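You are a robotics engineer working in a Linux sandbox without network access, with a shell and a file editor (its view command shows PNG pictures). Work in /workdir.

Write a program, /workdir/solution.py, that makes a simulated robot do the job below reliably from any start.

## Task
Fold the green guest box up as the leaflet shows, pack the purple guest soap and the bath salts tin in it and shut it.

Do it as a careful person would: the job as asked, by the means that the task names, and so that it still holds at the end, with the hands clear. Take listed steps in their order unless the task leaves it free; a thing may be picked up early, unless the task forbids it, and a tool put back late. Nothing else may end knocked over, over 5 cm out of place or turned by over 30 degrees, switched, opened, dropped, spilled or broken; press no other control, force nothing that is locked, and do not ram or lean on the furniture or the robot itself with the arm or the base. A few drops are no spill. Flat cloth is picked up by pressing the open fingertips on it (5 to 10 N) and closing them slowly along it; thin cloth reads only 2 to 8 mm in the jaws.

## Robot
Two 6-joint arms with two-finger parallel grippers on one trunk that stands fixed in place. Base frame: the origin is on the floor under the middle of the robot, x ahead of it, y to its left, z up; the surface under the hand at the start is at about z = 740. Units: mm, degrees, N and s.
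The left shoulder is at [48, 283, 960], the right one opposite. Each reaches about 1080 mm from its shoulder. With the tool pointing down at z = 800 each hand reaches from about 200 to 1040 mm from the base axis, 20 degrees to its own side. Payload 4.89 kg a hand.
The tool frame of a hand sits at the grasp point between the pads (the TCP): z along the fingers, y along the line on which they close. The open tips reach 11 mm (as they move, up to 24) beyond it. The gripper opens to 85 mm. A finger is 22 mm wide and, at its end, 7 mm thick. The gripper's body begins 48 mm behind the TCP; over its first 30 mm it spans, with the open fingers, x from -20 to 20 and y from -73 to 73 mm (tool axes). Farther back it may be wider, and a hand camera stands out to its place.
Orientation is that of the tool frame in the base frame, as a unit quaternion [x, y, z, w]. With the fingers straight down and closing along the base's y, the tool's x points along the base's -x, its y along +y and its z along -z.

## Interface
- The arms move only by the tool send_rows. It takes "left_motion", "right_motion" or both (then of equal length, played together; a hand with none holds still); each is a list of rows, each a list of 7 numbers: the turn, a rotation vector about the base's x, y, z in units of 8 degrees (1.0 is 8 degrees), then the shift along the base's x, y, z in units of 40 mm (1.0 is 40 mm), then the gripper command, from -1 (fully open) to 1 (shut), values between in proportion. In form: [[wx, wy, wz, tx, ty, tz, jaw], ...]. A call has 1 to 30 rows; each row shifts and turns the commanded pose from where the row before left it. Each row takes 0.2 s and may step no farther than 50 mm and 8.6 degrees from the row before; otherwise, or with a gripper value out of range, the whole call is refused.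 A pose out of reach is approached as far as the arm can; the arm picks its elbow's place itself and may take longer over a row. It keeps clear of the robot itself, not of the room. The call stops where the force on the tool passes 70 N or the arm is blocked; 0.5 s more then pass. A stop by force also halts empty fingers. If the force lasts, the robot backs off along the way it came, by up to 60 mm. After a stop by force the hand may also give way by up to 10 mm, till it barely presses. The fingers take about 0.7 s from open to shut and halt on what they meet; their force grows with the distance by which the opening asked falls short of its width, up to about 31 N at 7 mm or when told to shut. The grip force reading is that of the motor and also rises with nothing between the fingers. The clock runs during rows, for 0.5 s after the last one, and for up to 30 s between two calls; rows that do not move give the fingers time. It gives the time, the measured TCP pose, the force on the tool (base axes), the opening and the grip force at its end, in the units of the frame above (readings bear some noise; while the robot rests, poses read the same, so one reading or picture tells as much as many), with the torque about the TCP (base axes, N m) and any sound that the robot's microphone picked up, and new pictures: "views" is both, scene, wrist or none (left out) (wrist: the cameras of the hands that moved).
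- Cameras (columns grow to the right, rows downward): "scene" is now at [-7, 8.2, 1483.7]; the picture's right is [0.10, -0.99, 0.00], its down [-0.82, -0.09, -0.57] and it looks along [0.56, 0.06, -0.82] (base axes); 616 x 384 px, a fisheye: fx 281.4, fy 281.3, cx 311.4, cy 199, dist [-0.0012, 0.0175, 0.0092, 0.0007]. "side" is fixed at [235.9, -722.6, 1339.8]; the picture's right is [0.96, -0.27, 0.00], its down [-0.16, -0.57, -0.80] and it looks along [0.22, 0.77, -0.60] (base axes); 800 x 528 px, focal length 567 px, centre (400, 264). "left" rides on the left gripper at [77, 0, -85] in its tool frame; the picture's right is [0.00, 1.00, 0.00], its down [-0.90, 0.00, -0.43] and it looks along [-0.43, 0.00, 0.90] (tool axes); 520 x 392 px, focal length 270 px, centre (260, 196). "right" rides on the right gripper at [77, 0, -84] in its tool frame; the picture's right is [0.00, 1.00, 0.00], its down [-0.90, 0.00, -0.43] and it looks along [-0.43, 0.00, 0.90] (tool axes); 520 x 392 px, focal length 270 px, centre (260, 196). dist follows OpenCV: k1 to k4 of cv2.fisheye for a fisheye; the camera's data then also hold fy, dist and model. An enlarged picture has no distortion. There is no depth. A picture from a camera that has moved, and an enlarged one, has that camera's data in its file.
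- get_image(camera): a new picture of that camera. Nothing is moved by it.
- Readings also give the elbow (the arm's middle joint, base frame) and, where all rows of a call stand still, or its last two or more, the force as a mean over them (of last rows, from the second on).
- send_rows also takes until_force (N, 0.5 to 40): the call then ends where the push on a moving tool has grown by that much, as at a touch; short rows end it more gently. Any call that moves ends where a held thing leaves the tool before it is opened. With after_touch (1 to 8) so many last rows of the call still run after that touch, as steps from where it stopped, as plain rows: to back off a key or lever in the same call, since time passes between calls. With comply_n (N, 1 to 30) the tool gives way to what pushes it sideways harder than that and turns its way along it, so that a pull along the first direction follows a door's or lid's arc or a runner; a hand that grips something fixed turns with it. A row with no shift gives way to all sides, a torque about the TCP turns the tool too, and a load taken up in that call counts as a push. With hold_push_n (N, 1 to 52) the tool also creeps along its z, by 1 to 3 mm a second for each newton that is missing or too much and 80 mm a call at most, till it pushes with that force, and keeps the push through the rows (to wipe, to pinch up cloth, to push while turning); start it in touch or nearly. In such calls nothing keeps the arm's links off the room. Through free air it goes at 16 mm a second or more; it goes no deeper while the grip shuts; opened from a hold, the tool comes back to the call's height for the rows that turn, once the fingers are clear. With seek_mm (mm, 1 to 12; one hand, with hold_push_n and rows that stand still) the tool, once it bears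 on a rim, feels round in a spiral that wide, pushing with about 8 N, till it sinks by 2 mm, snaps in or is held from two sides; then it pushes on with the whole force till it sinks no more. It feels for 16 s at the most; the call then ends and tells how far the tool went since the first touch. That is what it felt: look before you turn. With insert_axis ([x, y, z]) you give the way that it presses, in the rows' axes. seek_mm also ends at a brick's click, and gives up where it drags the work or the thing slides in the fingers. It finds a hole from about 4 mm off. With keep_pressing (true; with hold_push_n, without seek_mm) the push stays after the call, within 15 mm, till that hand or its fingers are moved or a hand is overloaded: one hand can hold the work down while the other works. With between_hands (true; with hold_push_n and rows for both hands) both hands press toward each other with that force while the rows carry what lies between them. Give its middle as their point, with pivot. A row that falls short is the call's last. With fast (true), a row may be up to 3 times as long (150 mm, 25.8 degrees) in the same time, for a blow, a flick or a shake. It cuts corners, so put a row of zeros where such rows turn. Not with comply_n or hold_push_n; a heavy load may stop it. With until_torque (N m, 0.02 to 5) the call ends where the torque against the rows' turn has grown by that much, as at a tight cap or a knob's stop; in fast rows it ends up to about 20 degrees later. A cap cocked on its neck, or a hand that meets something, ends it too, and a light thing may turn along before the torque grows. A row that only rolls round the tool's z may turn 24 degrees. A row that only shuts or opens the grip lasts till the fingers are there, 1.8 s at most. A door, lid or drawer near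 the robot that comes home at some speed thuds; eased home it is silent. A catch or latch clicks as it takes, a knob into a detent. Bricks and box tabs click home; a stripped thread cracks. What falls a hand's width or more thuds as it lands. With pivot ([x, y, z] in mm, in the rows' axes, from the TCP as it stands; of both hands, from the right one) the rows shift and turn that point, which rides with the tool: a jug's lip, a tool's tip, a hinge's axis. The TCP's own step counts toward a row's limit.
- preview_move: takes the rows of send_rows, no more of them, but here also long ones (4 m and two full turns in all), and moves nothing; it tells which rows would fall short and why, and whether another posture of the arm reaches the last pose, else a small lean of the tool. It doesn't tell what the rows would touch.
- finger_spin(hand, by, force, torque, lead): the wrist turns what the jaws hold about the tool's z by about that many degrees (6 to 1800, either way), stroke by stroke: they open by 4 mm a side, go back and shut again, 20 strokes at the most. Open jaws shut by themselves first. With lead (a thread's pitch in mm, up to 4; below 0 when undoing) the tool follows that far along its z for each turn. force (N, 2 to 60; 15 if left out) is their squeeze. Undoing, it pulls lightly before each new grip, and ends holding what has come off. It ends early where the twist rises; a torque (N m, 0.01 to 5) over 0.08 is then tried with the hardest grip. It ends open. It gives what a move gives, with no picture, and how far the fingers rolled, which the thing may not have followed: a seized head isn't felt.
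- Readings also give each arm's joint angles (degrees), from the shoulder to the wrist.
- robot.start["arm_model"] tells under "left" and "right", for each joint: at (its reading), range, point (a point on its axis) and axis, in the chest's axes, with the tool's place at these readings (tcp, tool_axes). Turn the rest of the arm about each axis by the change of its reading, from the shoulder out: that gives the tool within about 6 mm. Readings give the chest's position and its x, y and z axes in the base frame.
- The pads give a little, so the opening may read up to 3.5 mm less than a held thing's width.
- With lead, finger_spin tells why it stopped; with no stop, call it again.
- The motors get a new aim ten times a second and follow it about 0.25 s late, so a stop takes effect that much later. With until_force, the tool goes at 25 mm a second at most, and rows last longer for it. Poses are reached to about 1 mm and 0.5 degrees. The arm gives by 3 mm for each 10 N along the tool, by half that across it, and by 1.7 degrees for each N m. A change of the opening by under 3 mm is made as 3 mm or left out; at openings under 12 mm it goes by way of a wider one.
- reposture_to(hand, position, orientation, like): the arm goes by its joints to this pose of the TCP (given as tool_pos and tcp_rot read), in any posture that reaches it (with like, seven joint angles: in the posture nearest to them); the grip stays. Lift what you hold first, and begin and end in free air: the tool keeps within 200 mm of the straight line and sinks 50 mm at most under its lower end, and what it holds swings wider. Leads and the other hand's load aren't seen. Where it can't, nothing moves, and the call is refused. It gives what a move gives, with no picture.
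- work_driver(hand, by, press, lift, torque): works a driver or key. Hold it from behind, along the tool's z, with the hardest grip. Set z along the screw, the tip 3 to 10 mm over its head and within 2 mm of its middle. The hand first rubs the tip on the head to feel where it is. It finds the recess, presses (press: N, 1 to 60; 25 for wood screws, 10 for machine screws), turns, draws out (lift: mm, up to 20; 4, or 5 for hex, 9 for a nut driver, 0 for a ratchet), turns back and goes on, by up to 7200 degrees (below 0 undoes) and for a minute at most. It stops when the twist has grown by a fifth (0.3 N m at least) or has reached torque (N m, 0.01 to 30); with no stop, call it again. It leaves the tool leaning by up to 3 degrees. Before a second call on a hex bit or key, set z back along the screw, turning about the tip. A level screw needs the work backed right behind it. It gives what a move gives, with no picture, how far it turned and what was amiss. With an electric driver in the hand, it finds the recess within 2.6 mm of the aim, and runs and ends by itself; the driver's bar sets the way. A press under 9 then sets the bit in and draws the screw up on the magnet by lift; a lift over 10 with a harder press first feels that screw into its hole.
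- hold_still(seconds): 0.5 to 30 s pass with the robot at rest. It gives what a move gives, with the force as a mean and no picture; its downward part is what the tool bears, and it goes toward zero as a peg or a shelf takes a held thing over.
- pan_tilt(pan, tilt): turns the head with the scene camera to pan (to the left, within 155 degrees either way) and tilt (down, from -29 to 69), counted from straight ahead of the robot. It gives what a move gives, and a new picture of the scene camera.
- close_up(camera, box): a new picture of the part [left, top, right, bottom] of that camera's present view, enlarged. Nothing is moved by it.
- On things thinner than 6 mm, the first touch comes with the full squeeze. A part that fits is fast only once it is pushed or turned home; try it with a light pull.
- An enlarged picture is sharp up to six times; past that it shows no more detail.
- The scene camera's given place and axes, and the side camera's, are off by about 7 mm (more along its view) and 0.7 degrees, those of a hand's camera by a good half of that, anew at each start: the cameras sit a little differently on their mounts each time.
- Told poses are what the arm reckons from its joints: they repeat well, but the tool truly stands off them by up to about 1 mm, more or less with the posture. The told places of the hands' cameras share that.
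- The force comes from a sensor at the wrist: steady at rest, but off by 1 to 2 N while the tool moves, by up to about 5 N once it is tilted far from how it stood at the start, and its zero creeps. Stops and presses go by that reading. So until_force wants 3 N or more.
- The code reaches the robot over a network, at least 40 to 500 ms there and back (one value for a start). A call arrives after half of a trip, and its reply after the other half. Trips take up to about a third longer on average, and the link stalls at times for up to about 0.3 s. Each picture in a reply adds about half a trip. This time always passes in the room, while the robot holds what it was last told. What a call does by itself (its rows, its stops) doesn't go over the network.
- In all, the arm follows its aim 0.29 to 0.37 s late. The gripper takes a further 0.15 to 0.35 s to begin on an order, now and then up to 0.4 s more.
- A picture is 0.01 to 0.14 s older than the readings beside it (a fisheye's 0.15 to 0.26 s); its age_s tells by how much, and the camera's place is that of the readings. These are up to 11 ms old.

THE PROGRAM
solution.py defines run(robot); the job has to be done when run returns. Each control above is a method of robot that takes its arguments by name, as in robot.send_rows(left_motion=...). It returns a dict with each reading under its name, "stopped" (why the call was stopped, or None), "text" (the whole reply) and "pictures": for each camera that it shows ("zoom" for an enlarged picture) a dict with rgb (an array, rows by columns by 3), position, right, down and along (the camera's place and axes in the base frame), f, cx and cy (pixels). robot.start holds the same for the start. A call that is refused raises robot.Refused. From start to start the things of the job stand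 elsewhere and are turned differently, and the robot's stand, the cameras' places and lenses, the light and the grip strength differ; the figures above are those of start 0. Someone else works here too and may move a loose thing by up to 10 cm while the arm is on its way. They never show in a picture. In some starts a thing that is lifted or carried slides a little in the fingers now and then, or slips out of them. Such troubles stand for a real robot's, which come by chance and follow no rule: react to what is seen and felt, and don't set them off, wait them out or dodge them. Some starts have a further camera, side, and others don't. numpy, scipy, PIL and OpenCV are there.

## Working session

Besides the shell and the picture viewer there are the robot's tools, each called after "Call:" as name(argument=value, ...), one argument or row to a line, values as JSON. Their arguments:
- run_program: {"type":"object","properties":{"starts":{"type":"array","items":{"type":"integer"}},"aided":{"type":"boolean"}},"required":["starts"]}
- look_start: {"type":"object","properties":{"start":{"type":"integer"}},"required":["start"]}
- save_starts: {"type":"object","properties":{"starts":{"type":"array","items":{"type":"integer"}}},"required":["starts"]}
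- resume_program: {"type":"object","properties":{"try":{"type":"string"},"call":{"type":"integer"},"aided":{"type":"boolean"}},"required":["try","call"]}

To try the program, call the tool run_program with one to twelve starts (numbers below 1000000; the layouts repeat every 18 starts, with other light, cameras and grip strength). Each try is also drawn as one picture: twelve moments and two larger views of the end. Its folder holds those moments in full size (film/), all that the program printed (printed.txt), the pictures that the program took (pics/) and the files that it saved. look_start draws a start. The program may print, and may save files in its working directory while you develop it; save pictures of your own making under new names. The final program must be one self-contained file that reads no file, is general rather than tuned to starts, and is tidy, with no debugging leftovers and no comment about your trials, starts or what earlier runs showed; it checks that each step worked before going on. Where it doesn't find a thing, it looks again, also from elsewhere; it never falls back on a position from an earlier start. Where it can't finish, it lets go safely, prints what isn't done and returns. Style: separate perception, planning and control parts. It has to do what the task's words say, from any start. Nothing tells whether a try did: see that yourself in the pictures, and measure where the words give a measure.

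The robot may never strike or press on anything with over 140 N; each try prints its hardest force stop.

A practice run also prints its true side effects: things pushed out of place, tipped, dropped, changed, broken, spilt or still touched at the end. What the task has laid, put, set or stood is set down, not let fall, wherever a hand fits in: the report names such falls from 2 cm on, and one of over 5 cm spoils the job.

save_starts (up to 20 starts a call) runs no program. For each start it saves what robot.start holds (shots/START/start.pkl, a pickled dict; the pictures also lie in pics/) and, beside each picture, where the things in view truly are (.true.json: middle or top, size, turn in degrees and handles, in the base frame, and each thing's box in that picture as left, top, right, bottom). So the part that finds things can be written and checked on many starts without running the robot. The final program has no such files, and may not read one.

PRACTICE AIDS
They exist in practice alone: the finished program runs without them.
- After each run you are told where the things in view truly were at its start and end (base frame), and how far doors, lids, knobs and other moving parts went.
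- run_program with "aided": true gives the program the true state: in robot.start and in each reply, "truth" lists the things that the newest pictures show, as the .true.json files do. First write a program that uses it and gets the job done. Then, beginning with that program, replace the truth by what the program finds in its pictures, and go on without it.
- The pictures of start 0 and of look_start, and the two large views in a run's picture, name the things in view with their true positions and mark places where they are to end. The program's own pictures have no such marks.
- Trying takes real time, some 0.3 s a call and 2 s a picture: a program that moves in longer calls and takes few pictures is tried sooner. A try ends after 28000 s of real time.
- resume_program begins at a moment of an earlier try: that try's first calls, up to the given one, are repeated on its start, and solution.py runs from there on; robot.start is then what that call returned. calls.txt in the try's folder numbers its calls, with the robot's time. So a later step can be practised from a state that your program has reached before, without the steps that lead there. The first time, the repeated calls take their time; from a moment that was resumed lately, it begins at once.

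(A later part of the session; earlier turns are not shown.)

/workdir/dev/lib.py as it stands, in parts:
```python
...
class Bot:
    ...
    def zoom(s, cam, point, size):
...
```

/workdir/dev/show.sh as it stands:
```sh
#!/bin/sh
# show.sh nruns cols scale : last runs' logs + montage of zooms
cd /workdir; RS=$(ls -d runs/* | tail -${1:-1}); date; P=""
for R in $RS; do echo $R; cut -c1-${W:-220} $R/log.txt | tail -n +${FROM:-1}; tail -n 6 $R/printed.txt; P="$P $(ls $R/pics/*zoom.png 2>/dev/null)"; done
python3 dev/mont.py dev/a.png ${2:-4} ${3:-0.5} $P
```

```bash
cd /workdir/dev; cat kin.py; cat dry.py; cat mont.py; nproc; free -g
```

```text
import pickle, numpy as np
from scipy.spatial.transform import Rotation as Rot
AM = pickle.load(open('/workdir/shots/0/start.pkl','rb'))['arm_model']
IDX=[0,1,3,4,5,6]
def rod(a,t):
    K=np.array([[0,-a[2],a[1]],[a[2],0,-a[0]],[-a[1],a[0],0]]); return np.eye(3)+np.sin(t)*K+(1-np.cos(t))*K@K
class Arm:
    def __init__(s,h):
        m=AM[h]; s.q0=np.array(m['at'])[IDX]; s.lim=np.array(m['range'])[IDX]
        s.pt=np.array(m['point'])[IDX]+[0,0,960]; s.ax=np.array(m['axis'])[IDX]; s.ax/=np.linalg.norm(s.ax,axis=1)[:,None]
        s.tcp=np.array(m['tcp'])+[0,0,960]; s.R0=Rot.from_matrix(np.array(m['tool_axes']).T).as_matrix()
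    def fk(s,q):
        R=np.eye(3); t=np.zeros(3); P=[];X=[]
        for p,a,d in zip(s.pt,s.ax,np.radians(q-s.q0)):
            P.append(R@p+t); X.append(R@a); Q=rod(a,d); t=t+R@(p-Q@p); R=R@Q
        return R@s.tcp+t,R@s.R0,np.array(P),np.array(X)
    def ik(s,p,R,q):
        q=q.copy(); R=R.as_matrix()
        for it in range(40):
            c,C,P,X=s.fk(q); e=np.r_[p-c,200*Rot.from_matrix(R@C.T).as_rotvec()]
            if np.linalg.norm(e)<0.2: break
            J=np.vstack([np.cross(X,c-P).T,200*X.T]); d=np.degrees(np.linalg.solve(J.T@J+1e0*np.eye(6),J.T@e)); q+=d*min(1,15/np.abs(d).max())
        return q,np.linalg.norm(e)
    def capsules(s,q,w=0):
        c,C,P,X=s.fk(q); n=X[1]; T=lambda *v: c+C@np.array(v,float)
        e0=P[2]-n*np.dot(P[2]-P[1],n); fa=P[3]-n*np.dot(P[3]-P[2],n)
        out={'upper':(P[1],e0,55),'elbow':(e0,P[2],58),'fore':(P[2],fa,42),'w1':(P[3]+unit(P[3]-P[4])*45,P[4],42),'w2':(P[4],T(0,0,-242),42),'w3':(T(0,0,-275),T(0,0,-95),42),
          'cam':(T(80,-20,-92),T(80,20,-92),20),'link':(T(0,-45,-62),T(0,45,-62),21),'link2':(T(0,-w/2-13,-25),T(0,w/2+13,-25),20)}
        for sg in(-1,1): out['f%d'%sg]=(T(0,sg*(w/2+4),-20),T(0,sg*(w/2+4),13 if w<50 else 3),11)
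        return out
def unit(v): return v/np.linalg.norm(v)
def segd(a,b,c,d):
    u=b-a;v=d-c;w=a-c;A=u@u;Bv=u@v;C=v@v;D=u@w;E=v@w;den=A*C-Bv*Bv
    s=np.clip((Bv*E-C*D)/den,0,1) if den>1e-9 else 0.
    t=np.clip((Bv*s+E)/max(C,1e-9),0,1); s=np.clip((Bv*t-D)/max(A,1e-9),0,1)
    return np.linalg.norm(w+s*u-t*v)
def clearance(L,R):
    return min((segd(a[0],a[1],b[0],b[1])-a[2]-b[2],n+'/'+m) for n,a in L.items() for m,b in R.items())
if __name__=='__main__':
    for h,p,qq in(('left',[450.5,330.1,999.4],[0,1,0,0]),('right',[599.7,-369.6,772.9],[0.793,0.609,0,0])):
        a=Arm(h); print(a.ik(np.array(p),Rot.from_quat(qq),a.q0))
"""dry run of solution.py with a kinematic mock: joint limits, arm-arm and leaflet clearance"""
import sys,json,glob,pickle,numpy as np,os
sys.path.insert(0,'/workdir/dev'); import kin
from scipy.spatial.transform import Rotation as Rot
class Mock:
    def __init__(s,n):
        s.start=pickle.load(open(f'/workdir/shots/{n}/start.pkl','rb')); th={}
        for f in glob.glob(f'/workdir/shots/{n}/pics/*.true.json'):
            for t in json.load(open(f))['things']: th[t['name']]=t
        s.start['truth']=list(th.values()); s.st=dict(s.start); s.arm={h:kin.Arm(h) for h in('left','right')}
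        s.p={h:np.array(s.start[h+'_tool_pos']) for h in s.arm}; s.R={h:Rot.from_quat(s.start[h+'_tcp_rot']) for h in s.arm}
        s.q={h:np.array(s.start[h+'_joint angles'])[kin.IDX] for h in s.arm}; s.w={h:85 for h in s.arm}; s.n=0; s.rep=[]; s.t=0
        L=th['guest box leaflet']; a=np.radians(L['yaw']+90); s.ld=np.array([np.cos(a),np.sin(a),0]); s.lc=np.array([*L['centre'][:2],740])-96.5*s.ld
    def leaf(s,caps):
        best=(1e9,'')
        for n,(a,b,r) in caps.items():
            for p in (a,(a+b)/2,b):
                d=p-s.lc; x=d@s.ld; y=abs(d@np.cross([0,0,1],s.ld)); t=np.clip((x*185+d[2]*265)/(185**2+265**2),0,1)
                best=min(best,(np.linalg.norm([x-185*t,d[2]-265*t,max(0,y-210)])-r,n))
        return best
    def send_rows(s,left_motion=None,right_motion=None,**kw):
        s.n+=1; M={h:m for h,m in(('left',left_motion),('right',right_motion)) if m}; N=len(next(iter(M.values()))); s.t+=N*.2+.9
        for i in range(N):
            for h,m in M.items():
                r=np.array(m[i]); s.p[h]=s.p[h]+40*r[3:6]; s.R[h]=Rot.from_rotvec(np.radians(8*r[:3]))*s.R[h]; s.w[h]=85*(1-r[6])/2
                s.q[h],e=s.arm[h].ik(s.p[h],s.R[h],s.q[h]); lim=s.arm[h].lim; mg=np.minimum(s.q[h]-lim[:,0],lim[:,1]-s.q[h]); mg[4]=min(mg[4],abs(s.q[h][4]))
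                s.rep.append(('joint',mg.min() if e<1 else -99,s.n,f'{h} j{mg.argmin()}'))
            C={h:s.arm[h].capsules(s.q[h],s.w[h]) for h in s.arm}
            d,nm=kin.clearance(C['left'],C['right']); s.rep.append(('arms',d,s.n,nm))
            for h in M:
                d,nm=s.leaf(C[h]); s.rep.append(('leaflet',d,s.n,h+' '+nm))
                s.rep.append(('table',)+min((min(a[2],b[2])-r-740,s.n,h+' '+n) for n,(a,b,r) in C[h].items() if n[0]!='f' and n!='link2'))
        for h in s.arm:
            s.st.update({h+'_tool_pos':list(s.p[h]),h+'_tcp_rot':list(s.R[h].as_quat()),h+'_gripper_width':round(s.w[h],1),h+'_contact_force':[0,0,9]})
        s.st['clock']=round(s.t,1); return s.st
    def get_image(s,camera): s.n+=1; return s.st
    def close_up(s,**k): s.n+=1; return {**s.st,'pictures':{'zoom':None}}
    def hold_still(s,**k): s.n+=1; return s.st
if __name__=='__main__':
    import runpy; os.makedirs('/tmp/dry',exist_ok=True); os.chdir('/tmp/dry')
    for n in ([int(a) for a in sys.argv[1:]] or range(18)):
        if os.path.exists('log.txt'): os.remove('log.txt')
        m=Mock(n); runpy.run_path('/workdir/solution.py')['run'](m)
        print(n,f't={m.t:.0f}',*[f'{k} {r[1]:.0f} #{r[2]} {r[3]};' for k in('joint','arms','leaflet','table') for r in [min(x for x in m.rep if x[0]==k)]])
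import sys
from PIL import Image
# usage: mont.py out cols scale files...
out=sys.argv[1]; cols=int(sys.argv[2]); sc=float(sys.argv[3]); fs=sys.argv[4:]
ims=[Image.open(f).convert('RGB') for f in fs]
ims=[i.resize((int(i.width*sc),int(i.height*sc)),Image.LANCZOS) for i in ims]
w=max(i.width for i in ims); h=max(i.height for i in ims)
rows=(len(ims)+cols-1)//cols
W=Image.new('RGB',(w*cols,h*rows))
for k,i in enumerate(ims): W.paste(i,(w*(k%cols),h*(k//cols)))
W.save(out)
2
               total        used        free      shared  buff/cache   available
Mem:               3           0           3           0           0           3
Swap:              0           0           0
```

Call:
run_program(
  starts=[0,3,11],
  aided=true,
)

```text
start 0: the program ran to its end; ended at 116 s after 65 calls; force stops 3, the hardest at 70 N; side effects: none; picture: runs/010_start0/film.png
truly, at the start (base frame, mm): green guest box middle [439.0, -79.0, 741.0], turned 179.0 degrees; purple guest soap middle [494.0, 216.0, 754.0], turned 87.0 degrees; green guest box inside top [439.0, -81.0, 742.0], turned 179.0 degrees; bath salts tin middle [398.0, 226.0, 754.0], turned 76.0 degrees; green guest box left back ear middle [545.0, -170.0, 741.0], turned to 0.0 degrees (shut 90.0, open 0.0); red soap tray middle [446.0, 221.0, 745.0], turned 84.0 degrees; guest box leaflet middle [719.0, -43.0, 873.0], turned -77.0 degrees; green guest box left side middle [547.0, -82.0, 741.0], turned to -0.0 degrees (shut 90.0, open 0.0); green guest box back wall middle [437.0, -169.0, 741.0], turned to -0.0 degrees (shut 90.0, open 0.0); green guest box left lid wing middle [533.0, -260.0, 741.0], turned to 0.0 degrees (shut 90.0, open 0.0); green guest box lid middle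 [435.0, -254.0, 741.0], turned to -0.0 degrees (shut 90.0, open 0.0); green guest box left front ear middle [549.0, 7.0, 741.0], turned to -0.0 degrees (shut 90.0, open 0.0); green guest box inner wall middle [443.0, 68.0, 741.0], turned to -0.0 degrees (shut 90.0, open 0.0); green guest box front wall middle [442.0, 10.0, 741.0], turned to -0.0 degrees (shut 90.0, open 0.0); green guest box lid flap middle [433.0, -335.0, 741.0], turned to -0.0 degrees (shut 90.0, open 0.0); green guest box right back ear middle [330.0, -165.0, 741.0], turned to 0.0 degrees (shut 90.0, open 0.0)
truly, at the end (base frame, mm): green guest box middle [427.0, -80.0, 741.0], turned 179.0 degrees; purple guest soap middle [494.0, 216.0, 754.0], turned 87.0 degrees; green guest box inside top [427.0, -81.0, 742.0], turned 179.0 degrees; bath salts tin middle [398.0, 226.0, 754.0], turned 76.0 degrees; green guest box lid flap middle [424.0, -336.0, 741.0], turned to -0.0 degrees (shut 90.0, open 0.0); green guest box inner wall middle [428.0, 68.0, 742.0], turned to 0.0 degrees (shut 90.0, open 0.0); green guest box lid middle [425.0, -254.0, 741.0], turned to 0.0 degrees (shut 90.0, open 0.0); green guest box wall top middle [428.0, 39.0, 741.0], turned to 0.0 degrees (shut 90.0, open 0.0); green guest box front wall middle [428.0, 9.0, 741.0], turned to 0.5 degrees (shut 90.0, open 0.0); red soap tray middle [446.0, 221.0, 745.0], turned 84.0 degrees; green guest box right front ear middle [332.0, 8.0, 766.0], turned to -23.6 degrees (shut 90.0, open 0.0); green guest box right lid wing middle [327.0, -257.0, 741.0], turned to 0.4 degrees (shut 90.0, open 0.0); green guest box left front ear middle [482.0, -18.0, 771.0], turned to 84.2 degrees (shut 90.0, open 0.0); green guest box left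 lid wing middle [523.0, -259.0, 741.0], turned to 0.3 degrees (shut 90.0, open 0.0); green guest box back wall middle [426.0, -169.0, 741.0], turned to -0.0 degrees (shut 90.0, open 0.0); green guest box right back ear middle [335.0, -167.0, 767.0], turned to -13.6 degrees (shut 90.0, open 0.0)
truly, parts that move: green guest box left back ear turns from 90 (shut) to 0 (open) degrees: 0 at the start, -74.4 to 0 on the way, -26.8 at the end; green guest box left side turns from 90 (shut) to 0 (open) degrees: -0 at the start, -0 to 164 on the way, 83.9 at the end; green guest box back wall turns from 90 (shut) to 0 (open) degrees: -0 at the start, -0.3 to 0.2 on the way, -0 at the end; green guest box left lid wing turns from 90 (shut) to 0 (open) degrees: 0 at the start, 0 to 0.3 on the way, 0.3 at the end; green guest box lid turns from 90 (shut) to 0 (open) degrees: -0 at the start, -0.2 to -0 on the way, 0 at the end; green guest box left front ear turns from 90 (shut) to 0 (open) degrees: -0 at the start, -72.8 to 160.6 on the way, 84.2 at the end; green guest box inner wall turns from 90 (shut) to 0 (open) degrees: -0 at the start, -0 to -0 on the way, 0 at the end; green guest box front wall turns from 90 (shut) to 0 (open) degrees: -0 at the start, -0 to 0.5 on the way, 0.5 at the end

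start 3: the program crashed; ended at 29 s after 17 calls; force stops 3, the hardest at 70 N; side effects: guest box is still touched; picture: runs/010_start3/film.png
truly, at the start (base frame, mm): green guest box middle [394.0, -115.0, 741.0], turned -153.0 degrees; purple guest soap middle [441.0, 224.0, 754.0], turned 47.0 degrees; green guest box inside top [394.0, -117.0, 742.0], turned -153.0 degrees; bath salts tin middle [374.0, 293.0, 754.0], turned 36.0 degrees; guest box leaflet middle [745.0, -129.0, 873.0], turned -95.0 degrees; red soap tray middle [407.0, 258.0, 745.0], turned 44.0 degrees; green guest box left lid wing middle [561.0, -230.0, 741.0], turned to 0.0 degrees (shut 90.0, open 0.0); green guest box left back ear middle [530.0, -146.0, 741.0], turned to 0.0 degrees (shut 90.0, open 0.0); green guest box left front ear middle [450.0, 13.0, 741.0], turned to -0.0 degrees (shut 90.0, open 0.0); green guest box lid middle [473.0, -271.0, 741.0], turned to -0.0 degrees (shut 90.0, open 0.0); green guest box lid flap middle [509.0, -344.0, 741.0], turned to -0.0 degrees (shut 90.0, open 0.0); green guest box left side middle [490.0, -67.0, 741.0], turned to -0.0 degrees (shut 90.0, open 0.0); green guest box back wall middle [434.0, -195.0, 741.0], turned to -0.0 degrees (shut 90.0, open 0.0); green guest box inner wall middle [327.0, 16.0, 741.0], turned to -0.0 degrees (shut 90.0, open 0.0); green guest box right lid wing middle [387.0, -318.0, 741.0], turned to 0.0 degrees (shut 90.0, open 0.0); green guest box wall top middle [340.0, -10.0, 741.0], turned to -0.0 degrees (shut 90.0, open 0.0)
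truly, at the end (base frame, mm): green guest box middle [395.0, -115.0, 741.0], turned -153.0 degrees; purple guest soap middle [441.0, 224.0, 754.0], turned 47.0 degrees; green guest box inside top [396.0, -116.0, 742.0], turned -153.0 degrees; bath salts tin middle [374.0, 293.0, 754.0], turned 36.0 degrees; green guest box front wall middle [355.0, -36.0, 741.0], turned to 0.0 degrees (shut 90.0, open 0.0); green guest box right side middle [299.0, -164.0, 741.0], turned to 0.0 degrees (shut 90.0, open 0.0); green guest box wall top middle [342.0, -9.0, 741.0], turned to -0.0 degrees (shut 90.0, open 0.0); green guest box right front ear middle [259.0, -84.0, 741.0], turned to 0.0 degrees (shut 90.0, open 0.0); green guest box left side middle [492.0, -67.0, 741.0], turned to 0.0 degrees (shut 90.0, open 0.0); green guest box left front ear middle [452.0, 13.0, 741.0], turned to 0.0 degrees (shut 90.0, open 0.0); green guest box inner wall middle [329.0, 16.0, 741.0], turned to -0.0 degrees (shut 90.0, open 0.0); green guest box right back ear middle [339.0, -243.0, 741.0], turned to 0.0 degrees (shut 90.0, open 0.0); green guest box back wall middle [436.0, -195.0, 741.0], turned to -0.0 degrees (shut 90.0, open 0.0); green guest box left back ear middle [531.0, -146.0, 741.0], turned to 0.0 degrees (shut 90.0, open 0.0); green guest box right lid wing middle [388.0, -318.0, 741.0], turned to 0.0 degrees (shut 90.0, open 0.0); green guest box lid middle [474.0, -271.0, 741.0], turned to -0.0 degrees (shut 90.0, open 0.0)
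truly, parts that move: green guest box left lid wing turns from 90 (shut) to 0 (open) degrees: 0 at the start, 0 to 0 on the way, 0 at the end; green guest box left back ear turns from 90 (shut) to 0 (open) degrees: 0 at the start, 0 to 0 on the way, 0 at the end; green guest box left front ear turns from 90 (shut) to 0 (open) degrees: -0 at the start, -0 to -0 on the way, 0 at the end; green guest box lid turns from 90 (shut) to 0 (open) degrees: -0 at the start, -0 to -0 on the way, -0 at the end; green guest box lid flap turns from 90 (shut) to 0 (open) degrees: -0 at the start, -0 to -0 on the way, -0 at the end; green guest box left side turns from 90 (shut) to 0 (open) degrees: -0 at the start, -0 to -0 on the way, 0 at the end; green guest box back wall turns from 90 (shut) to 0 (open) degrees: -0 at the start, -0 to -0 on the way, -0 at the end; green guest box inner wall turns from 90 (shut) to 0 (open) degrees: -0 at the start, -0 to -0 on the way, -0 at the end
no lift

start 11: the program ran to its end; ended at 124 s after 65 calls; force stops 2, the hardest at 70 N; side effects: none; picture: runs/010_start11/film.png
truly, at the start (base frame, mm): green guest box middle [429.0, -29.0, 741.0], turned 153.0 degrees; purple guest soap middle [479.0, 272.0, 754.0], turned 81.0 degrees; green guest box inside top [429.0, -30.0, 742.0], turned 153.0 degrees; bath salts tin middle [385.0, 292.0, 754.0], turned 70.0 degrees; guest box leaflet middle [742.0, -35.0, 873.0], turned -86.0 degrees; green guest box left side middle [526.0, -78.0, 741.0], turned to -0.0 degrees (shut 90.0, open 0.0); green guest box left front ear middle [566.0, 2.0, 741.0], turned to -0.0 degrees (shut 90.0, open 0.0); green guest box left back ear middle [486.0, -156.0, 741.0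], turned to 0.0 degrees (shut 90.0, open 0.0); green guest box front wall middle [470.0, 51.0, 741.0], turned to -0.0 degrees (shut 90.0, open 0.0); green guest box wall top middle [483.0, 77.0, 741.0], turned to -0.0 degrees (shut 90.0, open 0.0); red soap tray middle [432.0, 282.0, 745.0], turned 78.0 degrees; green guest box inner wall middle [496.0, 103.0, 741.0], turned to -0.0 degrees (shut 90.0, open 0.0); green guest box back wall middle [389.0, -109.0, 741.0], turned to -0.0 degrees (shut 90.0, open 0.0); green guest box left lid wing middle [437.0, -232.0, 741.0], turned to 0.0 degrees (shut 90.0, open 0.0); green guest box right side middle [333.0, 20.0, 741.0], turned to -0.0 degrees (shut 90.0, open 0.0); green guest box right front ear middle [373.0, 99.0, 741.0], turned to -0.0 degrees (shut 90.0, open 0.0)
truly, at the end (base frame, mm): green guest box middle [393.0, -42.0, 741.0], turned 158.0 degrees; purple guest soap middle [479.0, 272.0, 754.0], turned 81.0 degrees; green guest box inside top [392.0, -43.0, 742.0], turned 158.0 degrees; bath salts tin middle [385.0, 292.0, 754.0], turned 70.0 degrees; green guest box lid flap middle [296.0, -279.0, 741.0], turned to 0.1 degrees (shut 90.0, open 0.0); green guest box inner wall middle [449.0, 95.0, 742.0], turned to 1.1 degrees (shut 90.0, open 0.0); green guest box lid middle [327.0, -203.0, 741.0], turned to -0.0 degrees (shut 90.0, open 0.0); green guest box wall top middle [438.0, 68.0, 741.0], turned to 0.0 degrees (shut 90.0, open 0.0); green guest box right front ear middle [339.0, 75.0, 767.0], turned to -21.3 degrees (shut 90.0, open 0.0); green guest box front wall middle [427.0, 41.0, 741.0], turned to -0.0 degrees (shut 90.0, open 0.0); green guest box right lid wing middle [235.0, -169.0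, 741.0], turned to 0.5 degrees (shut 90.0, open 0.0); green guest box left front ear middle [502.0, 10.0, 768.0], turned to 4.2 degrees (shut 90.0, open 0.0); green guest box left lid wing middle [416.0, -243.0, 741.0], turned to 0.0 degrees (shut 90.0, open 0.0); red soap tray middle [432.0, 282.0, 745.0], turned 78.0 degrees; green guest box back wall middle [359.0, -124.0, 741.0], turned to 0.0 degrees (shut 90.0, open 0.0); green guest box right back ear middle [273.0, -86.0, 767.0], turned to -21.5 degrees (shut 90.0, open 0.0)
truly, parts that move: green guest box left side turns from 90 (shut) to 0 (open) degrees: -0 at the start, -0 to 164 on the way, 84.5 at the end; green guest box left front ear turns from 90 (shut) to 0 (open) degrees: -0 at the start, -73.2 to 4.6 on the way, 4.2 at the end; green guest box left back ear turns from 90 (shut) to 0 (open) degrees: 0 at the start, -73.5 to 0 on the way, -17.3 at the end; green guest box front wall turns from 90 (shut) to 0 (open) degrees: -0 at the start, -0 to 0.2 on the way, -0 at the end; green guest box wall top turns from 90 (shut) to 0 (open) degrees: -0 at the start, -0 to 1.2 on the way, 0 at the end; green guest box inner wall turns from 90 (shut) to 0 (open) degrees: -0 at the start, -0 to 1.2 on the way, 1.1 at the end; green guest box back wall turns from 90 (shut) to 0 (open) degrees: -0 at the start, -0 to 0.4 on the way, 0 at the end; green guest box left lid wing turns from 90 (shut) to 0 (open) degrees: 0 at the start, 0 to 0 on the way, 0 at the end
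```

```bash
cd /workdir; W=260 dev/show.sh 3 4 0.5; ls runs/010_start0 runs/010_start0/film
```

```text
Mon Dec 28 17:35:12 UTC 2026
runs/010_start0
#1 to hold t=3.7 | L [14.6 24.8 18.5] e[-0.3 -0.6  1.4] 0.3d F[-0.5  0.4  1.4] w0.0 
#2 hold t=5.0 | L [14.9 25.   6.9] e[-0.1 -0.4  8.8] 0.4d F[-4.   1.3 21.9] w0.0 
#3 to edge t=8.1 | R [-153.5   23.5    7.5] e[-1.1 -0.4 -0.5] 0.3d F[0.7 0.2 0.1] w0.0 
#4 engage t=10.2 | R [-144.5   23.2    2.8] e[-0.9 -0.7 -0.7] 0.6d F[-4.9 -0.1 -0.7] w0.0 
#5 lift t=12.5 | R [-125.1   23.7   39.4] e[-0.1 -0.3  0.1] 0.3d F[-0.5 -0.2 -0.3] w0.0 
#6 let go fr=0.1 t=14.0 | R [-156.1   23.5   14.9] e[ 0.3 -0.4 -0.1] 0.2d F[-0.2  0.6  0.1] w0.0 
#7 LOC moved [ 0.8 -0.6] -0.1 {} tilt 0
#8 to edge t=15.0 | R [-152.5   23.7    7.4] e[-0.  -0.3 -0.6] 0.4d F[-0.3 -0.1  0.1] w0.0 
#9 engage t=17.1 | R [-143.9   24.     2.3] e[-1.3  0.1 -1.2] 0.5d F[-5.4  0.4 -0.5] w0.0 
#10 lift t=19.4 | R [-125.    23.8   38.8] e[-0.6 -0.2  0.2] 0.3d F[-0.   0.3 -0.7] w0.0 
#11 let go fr=-0.5 t=20.9 | R [-156.8   24.1   14.8] e[-0.4  0.2 -0.2] 0.3d F[ 0.2 -0.1 -0.1] w0.0 
#12 LOC moved [1.6 0.1] 0.1 {} tilt 0
#13 to edge t=22.0 | R [-153.1   24.1    7.5] e[-0.7  0.2 -0.5] 0.4d F[-0.2  0.4  0.3] w0.0 
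#14 engage t=24.1 | R [-144.2   23.7    2. ] e[-2.6 -0.2 -1.5] 0.7d F[-8.1 -0.3 -0.6] w0.0 
#15 lift t=26.4 | R [-126.5   23.8   40.1] e[-2.5 -0.2  2.3] 0.5d F[-6.3  0.2  2.6] w0.0 
#16 let go fr=6.0 t=27.9 | R [-156.8   24.3   15.5] e[-0.4  0.4  0.5] 0.4d F[0.3 0.5 0.1] w0.0 
#17 ramp t=33.4 | R [-49.3 -39.7  12.9] e[-1.1  0.4  5.3] 0.3d F[-7.3 -0.1 15.6] w0.0 
#18 over ANG {'right back ear': -74.4, 'right side': 164.3, 'right front ear': -74.1} [([443.0, -80.0, 741.0], 179.0, 0)]
#19 back t=35.8 | R [-106.1  -40.3   99.6] e[-0.1 -0.2 -0.4] 0.4d F[-0.2 -0.2 -0.5] w0.0 
#20 LOC moved [1.4 0.1] 0.1 {'right side': 84.3, 'right back ear': -35.5, 'right front ear': -35.1} tilt 0
#21  t=37.0 | L [11.6 25.2 15.1] e[ 0.4 -0.7  1.1] 0.1d F[0.4 0.4 0.9] w0.0 
#22 to hold t=37.9 | L [-14.7  24.7  18.2] e[ 0.4 -0.7  1.2] 0.2d F[1.3 0.7 1.4] w0.0 
#23 hold t=39.2 | L [-14.3  24.5   7.1] e[ 0.7 -0.8  9. ] 0.5d F[-3.2  2.2 22.6] w0.0 
#24 to edge t=42.1 | R [151.4  35.4   8.2] e[-0.9  0.5  0.2] 0.3d F[0.2 0.2 0.1] w0.0 
#25 engage t=44.2 | R [145.1  34.8   4.3] e[ 1.5 -0.1  0.8] 0.5d F[ 7.5  1.1 -0.3] w0.0 
#26 lift t=46.5 | R [126.1  35.1  41.9] e[0.9 0.2 2.6] 0.4d F[ 5.6 -0.7  3.8] w0.0 
#27 let go fr=6.5 t=48.0 | R [155.7  35.7  15.4] e[-0.6  0.8  0.4] 0.3d F[-0.   0.5  0.5] w0.0 
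#28 ramp t=53.5 | R [ 48.9 -40.2  13.6] e[ 0.7 -0.1  6. ] 0.4d F[ 3.2 -3.2 14.6] w0.0 
#29 over ANG {'left back ear': -74.4, 'left side': 163.7, 'right side': 84.2, 'left front ear': -72.8, 'right front ear': -34.9, 'right back ear': -35.5} [([442.0, -80.0, 741.0], 179.0, 0)]
#30 back t=55.9 | R [105.5 -39.7 100.1] e[-0.5  0.4  0.1] 0.2d F[ 0.3  0.1 -0.5] w0.0 
#31 park t=59.0 | R [ -21.2 -260.2  130. ] e[-1.2 -0.2  0. ] 0.2d F[0.5 0.5 0.1] w0.0 
#32 LOC moved [-0.4 -0.1] 0.0 {'right side': 84.2, 'right front ear': -34.9, 'left side': 84.2, 'left front ear': -34.5, 'right back ear': -35.5, 'left back ear': -35.2} tilt 0
#34 unhold t=61.0 | L [-14.9  24.9 107. ] e[-0.2 -0.6  1. ] 0.2d F[0.6 0.1 0.8] w0.0 
#35 park t=62.7 | L [-19.5 198.8 131. ] e[ 0.5 -1.1  1. ] 0.1d F[0.3 0.1 0.2] w0.0 
#36 to hold t=65.0 | R [ -0.6 -30.4  17.4] e[-0.5  0.1  0.4] 0.2d F[ 0.6  2.2 -0.4] w0.0 
#37 hold t=66.3 | R [ -0.5 -30.7   6.9] e[-0.5 -0.4  8.8] 0.3d F[-2.9  1.2 26.2] w0.0 
#38 to ear t=69.2 | L [-123.5   96.7   25.2] e[ 0.2 -1.   1.2] 0.2d F[0.2 1.  0.9] w40.0 
#39 ear t=72.9 | L [-73.7  32.6  25.5] e[ 0.6 -0.6  1.5] 0.3d F[0.6 1.1 0.2] w14.8 
#40 over ANG {'right side': 95.0, 'right front ear': -20.5, 'left side': 84.2, 'right back ear': -29.4, 'left back ear': -34.5, 'left front ear': -34.4} [([442.0, -80.0, 741.0], 180.0, 0)]
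#41 off ear t=75.8 | L [-64.1  47.   90.7] e[ 0.7 -1.2  0.7] 0.1d F[0.1 0.1 0.1] w34.0 
#42 to ear t=78.5 | L [124.8  96.6  41.3] e[ 1.6 -0.8 17.1] 1.6d F[1.1 0.2 1.1] w41.2 stopped in row 8 (right hand): the force on the tool passed its limit  stops so far: 1, the hardest at 70 N
#43 ear t=82.2 | L [73.  32.1 24.4] e[-1.3 -1.   0.4] 0.3d F[-0.1  0.4  0.4] w15.2  stops so far: 1, the hardest at 70 N
#44 over ANG {'left front ear': 160.6, 'left side': 86.7, 'right side': 83.7, 'left back ear': -31.3, 'right back ear': -29.5, 'right front ear': -20.9} [([439.0, -85.0, 741.0], 179.0, 0)]
#45 off ear t=84.2 | L [63.8 47.9 90.8] e[-1.2 -0.3  0.8] 0.5d F[ 0.2  0.5 -0.2] w34.0  stops so far: 1, the hardest at 70 N
#46 park t=85.9 | L [-21.1 199.8 130.9] e[-1.2 -0.1  0.9] 0.6d F[0.8 0.4 0.1] w0.0  stops so far: 1, the hardest at 70 N
#47 unhold t=87.6 | R [ -0.2 -31.9 114.8] e[-0.2 -1.4  8.8] 0.1d F[ 1.2  1.7 -0.9] w0.0  stops so far: 1, the hardest at 70 N
#48 park t=89.5 | R [ -20.  -260.5  138.8] e[-0.  -0.7  8.8] 0.5d F[-0.   0.7 -0.2] w0.0  stops so far: 1, the hardest at 70 N
#49 LOC moved [-3.8 -5.3] 0.7 {'right front ear': -20.9, 'left front ear': 84.4, 'right back ear': -29.5} tilt 0
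#51 to hold t=92.1 | L [-1.  -1.1 17.1] e[-1.1 -0.7  1.8] 0.4d F[0.4 0.1 1.2] w0.0  stops so far: 1, the hardest at 70 N
#52 hold t=93.4 | L [-0.8 -1.1  5.4] e[-0.9 -0.6  9.1] 0.6d F[-3.5  3.  19.8] w0.0  stops so far: 1, the hardest at 70 N
#53 to ear t=95.8 | R [-123.6  -97.8   51.1] e[ 0.1 -0.2 27.1] 0.2d F[-0.7 -0.4  3.6] w40.0 stopped in row 8 (right hand): the force on the tool passed its limit  stops so far: 2, the hardest at 70 N
#54 ear t=99.5 | R [-73.5 -34.2  23.1] e[ 0.7 -0.9 -0.9] 0.2d F[ 0.4 -0.1 -1. ] w14.8  stops so far: 2, the hardest at 70 N
#55 over ANG {'right side': 93.3, 'right back ear': -13.4, 'left front ear': 84.3, 'left side': 84.0, 'right front ear': -24.0, 'left back ear': -31.3} [([440.0, -84.0, 741.0], 177.0, 0)]
#56 off ear t=101.6 | R [-64.3 -48.6  89.2] e[ 0.6 -0.3 -0.7] 0.3d F[-0.   0.6 -0.5] w33.6  stops so far: 2, the hardest at 70 N
#57 to ear t=104.0 | R [126.2 -98.6  50.9] e[ 2.8 -1.1 26.9] 0.8d F[-0.6  0.3  4.5] w40.0 stopped in row 8 (right hand): the force on the tool passed its limit  stops so far: 3, the hardest at 70 N
#58 ear t=107.7 | R [ 74.5 -33.2  22.7] e[ 0.1  0.1 -1.3] 0.5d F[-0.4  0.2 -0.4] w15.2  stops so far: 3, the hardest at 70 N
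#59 over ANG {'left side': 83.9, 'left back ear': -26.8, 'left front ear': 84.2, 'front wall': 0.5, 'right side': 84.0, 'right front ear': -23.6, 'right back ear': -13.6} [([427.0, -80.0, 741.0], 179.0, 0)]
#60 off ear t=109.7 | R [ 64.9 -48.6  89.7] e[-0.1 -0.3 -0.3] 0.5d F[-0.2  0.5 -1. ] w34.4  stops so far: 3, the hardest at 70 N
#61 park t=111.8 | R [ -19.7 -260.   129.4] e[ 0.1 -0.2 -0.6] 0.6d F[ 0.2  0.4 -0.6] w0.0  stops so far: 3, the hardest at 70 N
#62 unhold t=113.5 | L [ -1.   -0.5 114.3] e[-1.1 -0.1 10. ] 0.5d F[0.5 0.4 0.5] w0.0  stops so far: 3, the hardest at 70 N
#63 park t=115.4 | L [-21.  199.6 139.3] e[-1.1 -0.1  9.3] 0.7d F[0.7 0.8 0.1] w0.0  stops so far: 3, the hardest at 70 N
#64 LOC moved [-12.   5.] -0.0 {'front wall': 0.5, 'right front ear': -23.6, 'left front ear': 84.2, 'right back ear': -13.6} tilt 0
runs/010_start11
#1 to hold t=4.3 | L [15.  24.2 17.4] e[ 0.  -1.3  0.4] 0.4d F[-0.4 -0.7 -1.1] w0.0 
#2 hold t=5.7 | L [15.  24.6  6.8] e[ 0.  -0.8  8.7] 0.3d F[-5.9 -1.3 21. ] w0.0 
#3 to edge t=9.0 | R [-152.6   24.1    8.8] e[-0.2  0.1  0.8] 0.2d F[-0.1 -0.   0.4] w0.0 
#4 engage t=11.2 | R [-144.6   23.7    3.1] e[-1.1 -0.3 -0.4] 0.3d F[-5.   0.1 -0.2] w0.0 
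#5 lift t=13.5 | R [-124.9   24.    39.8] e[ 0.1 -0.   0.5] 0.2d F[-0.2  0.1  0.4] w0.0 
#6 let go fr=0.4 t=15.1 | R [-156.7   24.3   15.4] e[-0.3  0.3  0.4] 0.2d F[ 0.7 -0.2  0.5] w0.0 
#7 LOC moved [1.3 0.1] 0.1 {'right side': 0.7} tilt 0
#8 to edge t=16.4 | R [-152.5   24.     8.4] e[-0.2 -0.   0.4] 0.2d F[0.5 0.4 0.4] w0.0 
#9 engage t=18.6 | R [-144.9   24.     3.3] e[-2.4  0.1 -0.2] 0.4d F[-5.1  0.4 -0.3] w0.0 
#10 lift t=20.9 | R [-125.9   23.9   39.8] e[-1.4 -0.1  1.2] 0.2d F[-4.  -0.7  2.3] w0.0 
#11 let go fr=4.3 t=22.5 | R [-156.    24.7   15.4] e[0.3 0.8 0.4] 0.2d F[0.2 0.  0.7] w0.0 
#12 ramp t=28.1 | R [-48.5 -39.5  13.5] e[-0.5  0.5  5.9] 0.3d F[-3.9 -3.2 16.2] w0.0 
#13 over ANG {'right back ear': -74.1, 'right side': 164.1, 'right front ear': -74.2} [([432.0, -30.0, 741.0], 154.0, 0)]
#14 back t=30.7 | R [-106.4  -39.6  100.2] e[-0.5  0.4  0.2] 0.2d F[ 0.3  0.  -0.3] w0.0 
#15 LOC moved [1.4 0.1] 0.2 {'right side': 84.6, 'right back ear': -35.8, 'right front ear': -35.4} tilt 0
#16  t=31.9 | L [12.6 24.3 14.6] e[ 0.2 -1.   0.6] 0.2d F[-0.1 -0.8 -1.5] w0.0 
#17 to hold t=32.9 | L [-15.   24.4  17.8] e[-0.1 -1.2  0.8] 0.3d F[ 0.3 -0.6 -1.4] w0.0 
#18 hold t=34.3 | L [-14.5  24.6   6.7] e[ 0.4 -0.8  8.6] 0.3d F[-5.8 -1.9 22.6] w0.0 
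#19 to edge t=37.2 | R [153.   35.1   8.8] e[0.5 0.1 0.8] 0.4d F[0.4 0.1 0.8] w0.0 
#20 engage t=39.4 | R [144.9  35.    4. ] e[ 1.3 -0.   0.5] 0.5d F[ 5.1  0.4 -0.3] w0.0 
#21 lift t=41.8 | R [125.   34.8  40.2] e[-0.1 -0.2  0.9] 0.4d F[ 0.9 -0.2  0.4] w0.0 
#22 let go fr=0.9 t=43.3 | R [156.4  34.7  15.2] e[-0.  -0.3  0.2] 0.1d F[-0.  -0.1  1.2] w0.0 
#23 LOC moved [-0.6 -0.3] 0.1 {'right side': 84.6, 'right front ear': -35.4, 'right back ear': -35.8} tilt 0
#24 to edge t=44.5 | R [152.6  35.1   9.2] e[0.1 0.1 1.2] 0.1d F[0.7 0.4 0.7] w0.0 
#25 engage t=46.7 | R [145.6  34.4   4.2] e[ 3.  -0.6  0.7] 0.6d F[ 8.3 -0.1  0.2] w0.0 
#26 lift t=49.2 | R [127.3  34.6  41.5] e[ 2.7 -0.4  2.9] 0.5d F[ 5.9 -1.6  4.2] w0.0 
#27 let go fr=7.0 t=50.8 | R [157.   34.7  15.3] e[ 0.5 -0.3  0.3] 0.2d F[0.3 0.  0.6] w0.0 
#28 ramp t=56.4 | R [ 48.8 -40.   13.7] e[0.6 0.  6.1] 0.2d F[ 3.3 -3.4 14.9] w0.0 
#29 over ANG {'left back ear': -73.5, 'left side': 163.7, 'right side': 84.6, 'left front ear': -73.2, 'right front ear': -35.4, 'right back ear': -35.8} [([432.0, -30.0, 741.0], 154.0, 0)]
#30 back t=59.0 | R [105.6 -40.3 101. ] e[-0.5 -0.3  1. ] 0.2d F[0.3 0.3 0.1] w0.0 
#31 park t=63.0 | R [ -20.  -259.7  130.5] e[0.  0.2 0.5] 0.4d F[0.7 0.6 0.5] w0.0 
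#32 LOC moved [0.1 0.1] 0.0 {'right side': 84.6, 'right front ear': -35.4, 'left side': 84.2, 'left front ear': -34.9, 'right back ear': -35.8, 'left back ear': -35.2} tilt 0
#34 unhold t=65.3 | L [-14.5  25.4 106.3] e[-0.1 -0.4  0.3] 0.3d F[-0.1 -0.9 -1.8] w0.0 
#35 park t=67.1 | L [-20.2 199.3 130.6] e[-0.2 -0.6  0.6] 0.2d F[-0.7 -0.4  0.3] w0.0 
#36 to hold t=69.4 | R [  0.6 -30.1  18.5] e[0.6 0.3 1.5] 0.1d F[-0.1 -0.2  1.3] w0.0 
#37 hold t=70.8 | R [  1.  -29.9   6.9] e[1.  0.4 8.8] 0.4d F[-1.1 -1.9 23.2] w0.0 
#38 to ear t=73.8 | L [-123.6   97.8   24.8] e[0.1 0.1 0.8] 0.4d F[-0.3 -0.1  0. ] w40.0 
#39 ear t=78.4 | L [-73.7  33.2  24.9] e[ 0.6 -0.1  0.9] 0.2d F[-0.3 -0.   0.2] w15.1 
#40 over ANG {'right side': 96.7, 'right front ear': -20.3, 'left side': 84.2, 'right back ear': -30.2, 'left back ear': -34.9, 'left front ear': -34.9} [([430.0, -29.0, 741.0], 155.0, 0)]
#41 off ear t=80.6 | L [-65.   47.9  90.7] e[-0.2 -0.4  0.7] 0.2d F[-0.1 -0.2 -0.5] w34.1 
#42 to ear t=83.5 | L [123.3  98.4  41.5] e[ 0.2  1.1 17.2] 1.8d F[ 0.4  0.2 -0.1] w41.6 stopped in row 8 (right hand): the force on the tool passed its limit  stops so far: 1, the hardest at 70 N
#43 ear t=87.2 | L [74.5 32.3 24.8] e[ 0.3 -1.   0.7] 0.2d F[-0.  -0.4 -0.1] w15.6  stops so far: 1, the hardest at 70 N
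#44 over ANG {'left front ear': 4.6, 'left side': 90.7, 'left back ear': -32.1, 'right side': 84.8, 'wall top': 1.2, 'right back ear': -31.2, 'inner wall': 1.2, 'right front ear': -21.0} [([395.0, -45.0, 741.0], 156.0, 0)]
#45 off ear t=89.5 | L [65.1 47.5 91. ] e[ 0.2 -0.7  1. ] 0.2d F[-0.3 -0.5 -0.4] w34.3  stops so far: 1, the hardest at 70 N
#46 park t=91.2 | L [-19.5 199.5 130.6] e[ 0.2 -0.4  0.6] 0.7d F[-0.4 -0.6  0.1] w0.0  stops so far: 1, the hardest at 70 N
#47 unhold t=93.0 | R [  1.7 -31.  114.4] e[ 1.7 -0.6  8.3] 0.1d F[1.  0.5 0.4] w0.0  stops so far: 1, the hardest at 70 N
#48 park t=94.9 | R [ -18.5 -260.2  138. ] e[ 1.3 -0.5  8. ] 0.8d F[0.4 0.4 0.2] w0.0  stops so far: 1, the hardest at 70 N
#49 LOC moved [-29.1 -32. ] 6.2 {'inner wall': 1.2, 'right lid wing': 0.5, 'left front ear': 4.5, 'right back ear': -31.2, 'left back ear': -32.1} tilt 0
#51 to hold t=98.0 | L [-0.8 -0.9 16.7] e[-0.9 -0.6  1.4] 0.3d F[-0.4 -0.6 -0.8] w0.0  stops so far: 1, the hardest at 70 N
#52 hold t=99.4 | L [-0.5 -0.5  5. ] e[-0.7 -0.1  8.7] 0.5d F[-4.9  0.3 19.9] w0.0  stops so far: 1, the hardest at 70 N
#53 to ear t=102.0 | R [-121.9  -98.5   38.9] e[ 1.6 -1.1 14.5] 0.8d F[-1.1 -2.   3.2] w42.9 stopped in row 7 (left hand): the force on the tool passed its limit a stops so far: 2, the hardest at 70 N
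#54 ear t=106.6 | R [-73.3 -32.9  23.7] e[ 0.8  0.2 -0.3] 0.5d F[ 0.5 -0.2  0.5] w15.1  stops so far: 2, the hardest at 70 N
#55 over ANG {'right side': 85.4, 'right back ear': -21.4, 'left side': 84.1, 'right front ear': -21.3, 'left front ear': 4.4, 'left back ear': -32.1, 'inner wall': 1.1, 'right lid wing': 0.5} [([398.0, -44.0, 741.0], 159.0, 0)]
#56 off ear t=108.8 | R [-64.1 -48.3  89.8] e[ 0.6 -0.  -0.2] 0.1d F[ 0.2 -0.3 -0.5] w34.1  stops so far: 2, the hardest at 70 N
#57 to ear t=111.2 | R [124.4 -97.8  24.3] e[ 0.7 -0.2  0.3] 0.2d F[0.3 0.  1. ] w40.0  stops so far: 2, the hardest at 70 N
#58 ear t=114.9 | R [ 74.5 -33.5  24.3] e[ 0.3 -0.3  0.3] 0.3d F[ 0.4 -0.5  0.7] w15.1  stops so far: 2, the hardest at 70 N
#59 over ANG {'left side': 94.4, 'left back ear': -17.1, 'right side': 84.7, 'left front ear': 4.3, 'right front ear': -21.3, 'right back ear': -21.5, 'inner wall': 1.1} [([396.0, -41.0, 741.0], 159.0, 0)]
#60 off ear t=117.2 | R [ 65.  -48.6  90.4] e[ 0.2 -0.4  0.4] 0.3d F[0.1 0.1 0. ] w34.3  stops so far: 2, the hardest at 70 N
#61 park t=119.3 | R [ -19.5 -260.2  129.8] e[ 0.4 -0.4 -0.2] 0.6d F[0.1 0.9 0.8] w0.0  stops so far: 2, the hardest at 70 N
#62 unhold t=121.1 | L [ -0.8   0.3 113.1] e[-1.   0.6  8.8] 0.5d F[-0.1 -0.5 -0.8] w0.0  stops so far: 2, the hardest at 70 N
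#63 park t=123.3 | L [-20.  200.9 139.1] e[-0.2  0.8  9.1] 0.4d F[ 0.1 -0.1 -0.2] w0.0  stops so far: 2, the hardest at 70 N
#64 LOC moved [0.1 4.5] -2.1 {'inner wall': 1.1, 'right front ear': -21.3, 'right lid wing': 0.5, 'left front ear': 4.2, 'right back ear': -21.5} tilt 0
runs/010_start3
#1 to hold t=3.2 | L [14.2 25.4 17.5] e[-0.7 -0.1  0.5] 0.3d F[ 0.4 -1.3  1.5] w0.0 
#2 hold t=4.7 | L [14.4 25.3  7. ] e[-0.5  0.   8.9] 0.5d F[-3.  -0.2 23. ] w0.0 
#3 to edge t=8.4 | R [-153.2   25.     7.8] e[-0.8  1.1 -0.2] 0.2d F[ 0.5 -0.   0.6] w0.0 
#4 engage t=9.8 | R [-151.1   24.4    0.2] e[-7.8  0.5 -3.1] 0.2d F[-1.3 -1.7  3.7] w9.2 stopped in row 4 (right hand): the force on the tool passed its limit  stops so far: 1, the hardest at 70 N
#5 lift t=12.3 | R [-124.8   23.7   39. ] e[ 0.2 -0.3 -0.3] 0.2d F[-0.2  0.2  0. ] w0.0  stops so far: 1, the hardest at 70 N
#6 let go fr=0.1 t=14.1 | R [-156.8   23.7   15. ] e[-0.4 -0.2  0. ] 0.2d F[-0.1  0.   0.8] w0.0  stops so far: 1, the hardest at 70 N
#7 LOC moved [ 0.1 -0.1] -0.0 {} tilt 0
#8 to edge t=15.4 | R [-152.7   24.3    7.5] e[-0.3  0.4 -0.5] 0.2d F[ 0.2 -0.   0.2] w0.0  stops so far: 1, the hardest at 70 N
#9 engage t=17.0 | R [-147.8   23.6    0.6] e[-5.4 -0.3 -2.9] 0.2d F[ 0.4 -0.   1. ] w0.0 stopped in row 5 (right hand): the force on the tool passed its limit  stops so far: 2, the hardest at 70 N
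#10 lift t=19.5 | R [-125.    24.3   38.1] e[-0.7  0.3 -0.5] 0.2d F[-0.2 -0.4  0. ] w0.0  stops so far: 2, the hardest at 70 N
#11 let go fr=0.1 t=21.2 | R [-156.7   24.3   15.1] e[-0.4  0.3  0.1] 0.2d F[ 0.3 -0.   0.5] w0.0  stops so far: 2, the hardest at 70 N
#12 LOC moved [ 1.2 -0.4] -0.1 {} tilt 0
#13 to edge t=22.6 | R [-152.7   24.3    7.6] e[-0.4  0.4 -0.4] 0.2d F[0.2 0.1 0.3] w0.0  stops so far: 2, the hardest at 70 N
#14 engage t=24.2 | R [-148.4   24.1    0.4] e[-7.   0.2 -3.1] 0.2d F[0.1 0.2 0.5] w0.0 stopped in row 5 (right hand): the force on the tool passed its limit  stops so far: 3, the hardest at 70 N
#15 lift t=26.7 | R [-123.1   23.9   37.3] e[ 0.6  0.  -0.5] 0.2d F[ 0.3 -0.3 -0.2] w0.0  stops so far: 3, the hardest at 70 N
#16 let go fr=-0.4 t=28.4 | R [-156.3   24.1   14.4] e[ 0.1  0.2 -0.6] 0.2d F[ 0.1 -0.2  0.2] w0.0  stops so far: 3, the hardest at 70 N
#17 LOC moved [ 0.2 -0. ] -0.0 {} tilt 0
no lift
runs/010_start0:
calls.txt
film
film.png
log.txt
pics
printed.txt
solution.py

runs/010_start0/film:
00_0s.png
01_14s.png
02_21s.png
03_33s.png
04_48s.png
05_54s.png
06_65s.png
07_73s.png
08_88s.png
09_100s.png
10_108s.png
11_116s.png
```

View /workdir/runs/010_start0/film.png

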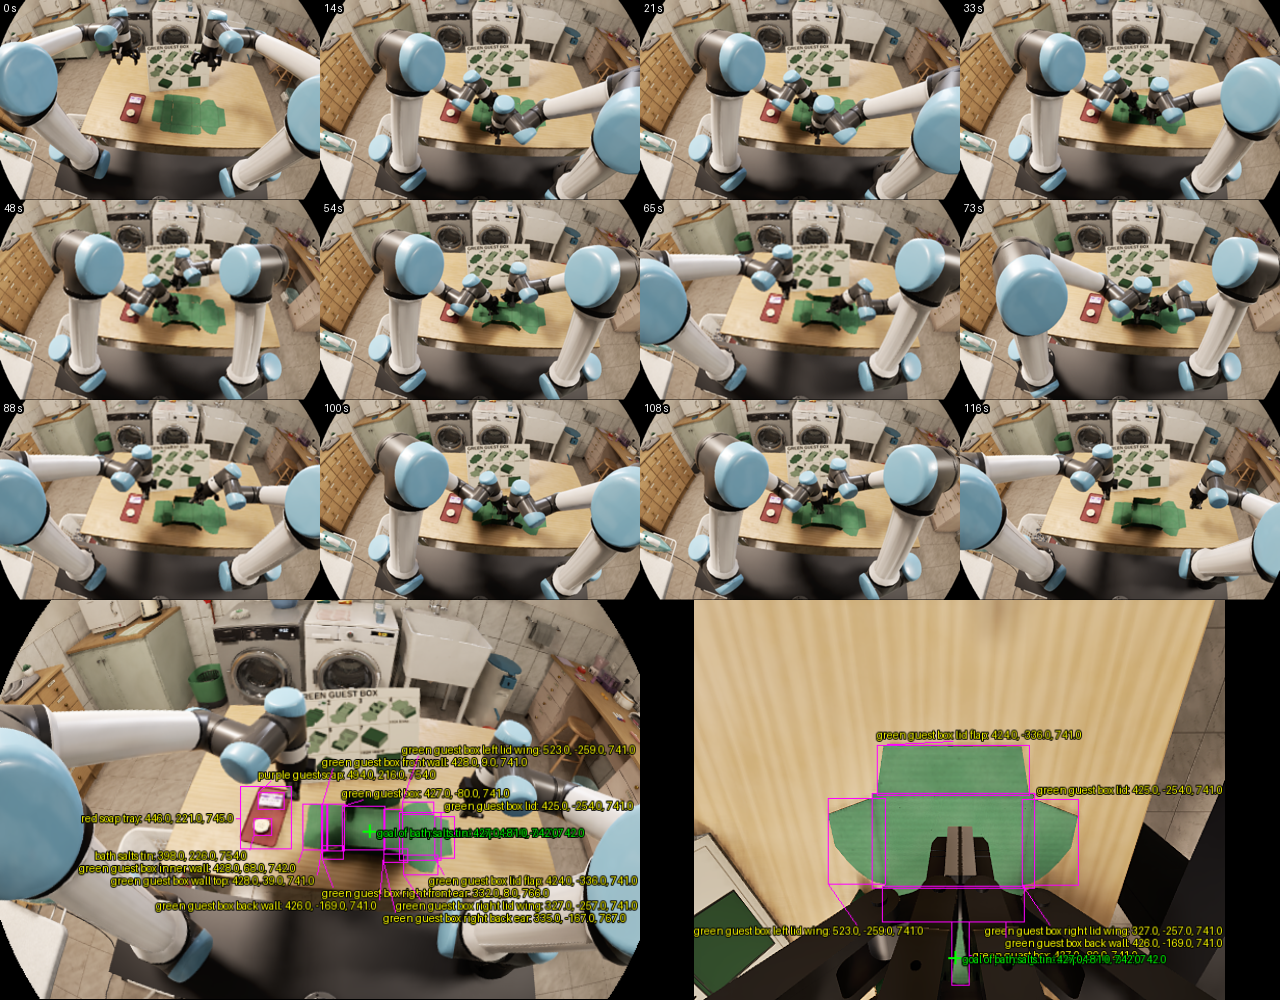

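```bash
cd /workdir; ls runs/010_start0/pics; python3 - <<'E'
from PIL import Image
import glob
fs=['runs/010_start0/film/03_33s.png','runs/010_start0/film/05_54s.png']
for f in fs: print(Image.open(f).size)
ims=[Image.open(f).convert('RGB') for f in fs]
ims=[i.crop((int(i.width*.35),int(i.height*.35),int(i.width*.75),int(i.height*.8))).resize((640,450),Image.LANCZOS) for i in ims]
z=[Image.open(f).convert('RGB').resize((426,426)) for f in sorted(glob.glob('runs/010_start0/pics/*zoom.png'))]
W=Image.new('RGB',(1280,880))
for k,i in enumerate(ims): W.paste(i,(640*k,0))
for k,i in enumerate(z): W.paste(i,(426*k,452))
W.save('dev/a.png')
E
```

```text
000_left.json
000_left.png
000_right.json
000_right.png
000_scene.json
000_scene.png
000_side.json
000_side.png
009_scene.json
009_scene.png
015_scene.json
015_scene.png
023_scene.json
023_scene.png
025_scene.json
025_scene.png
037_scene.json
037_scene.png
041_scene.json
041_scene.png
042_zoom.json
042_zoom.png
051_scene.json
051_scene.png
056_scene.json
056_scene.png
062_scene.json
062_scene.png
063_zoom.json
063_zoom.png
069_scene.json
069_scene.png
074_scene.json
074_scene.png
080_scene.json
080_scene.png
081_zoom.json
081_zoom.png
(640, 400)
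(640, 400)
```

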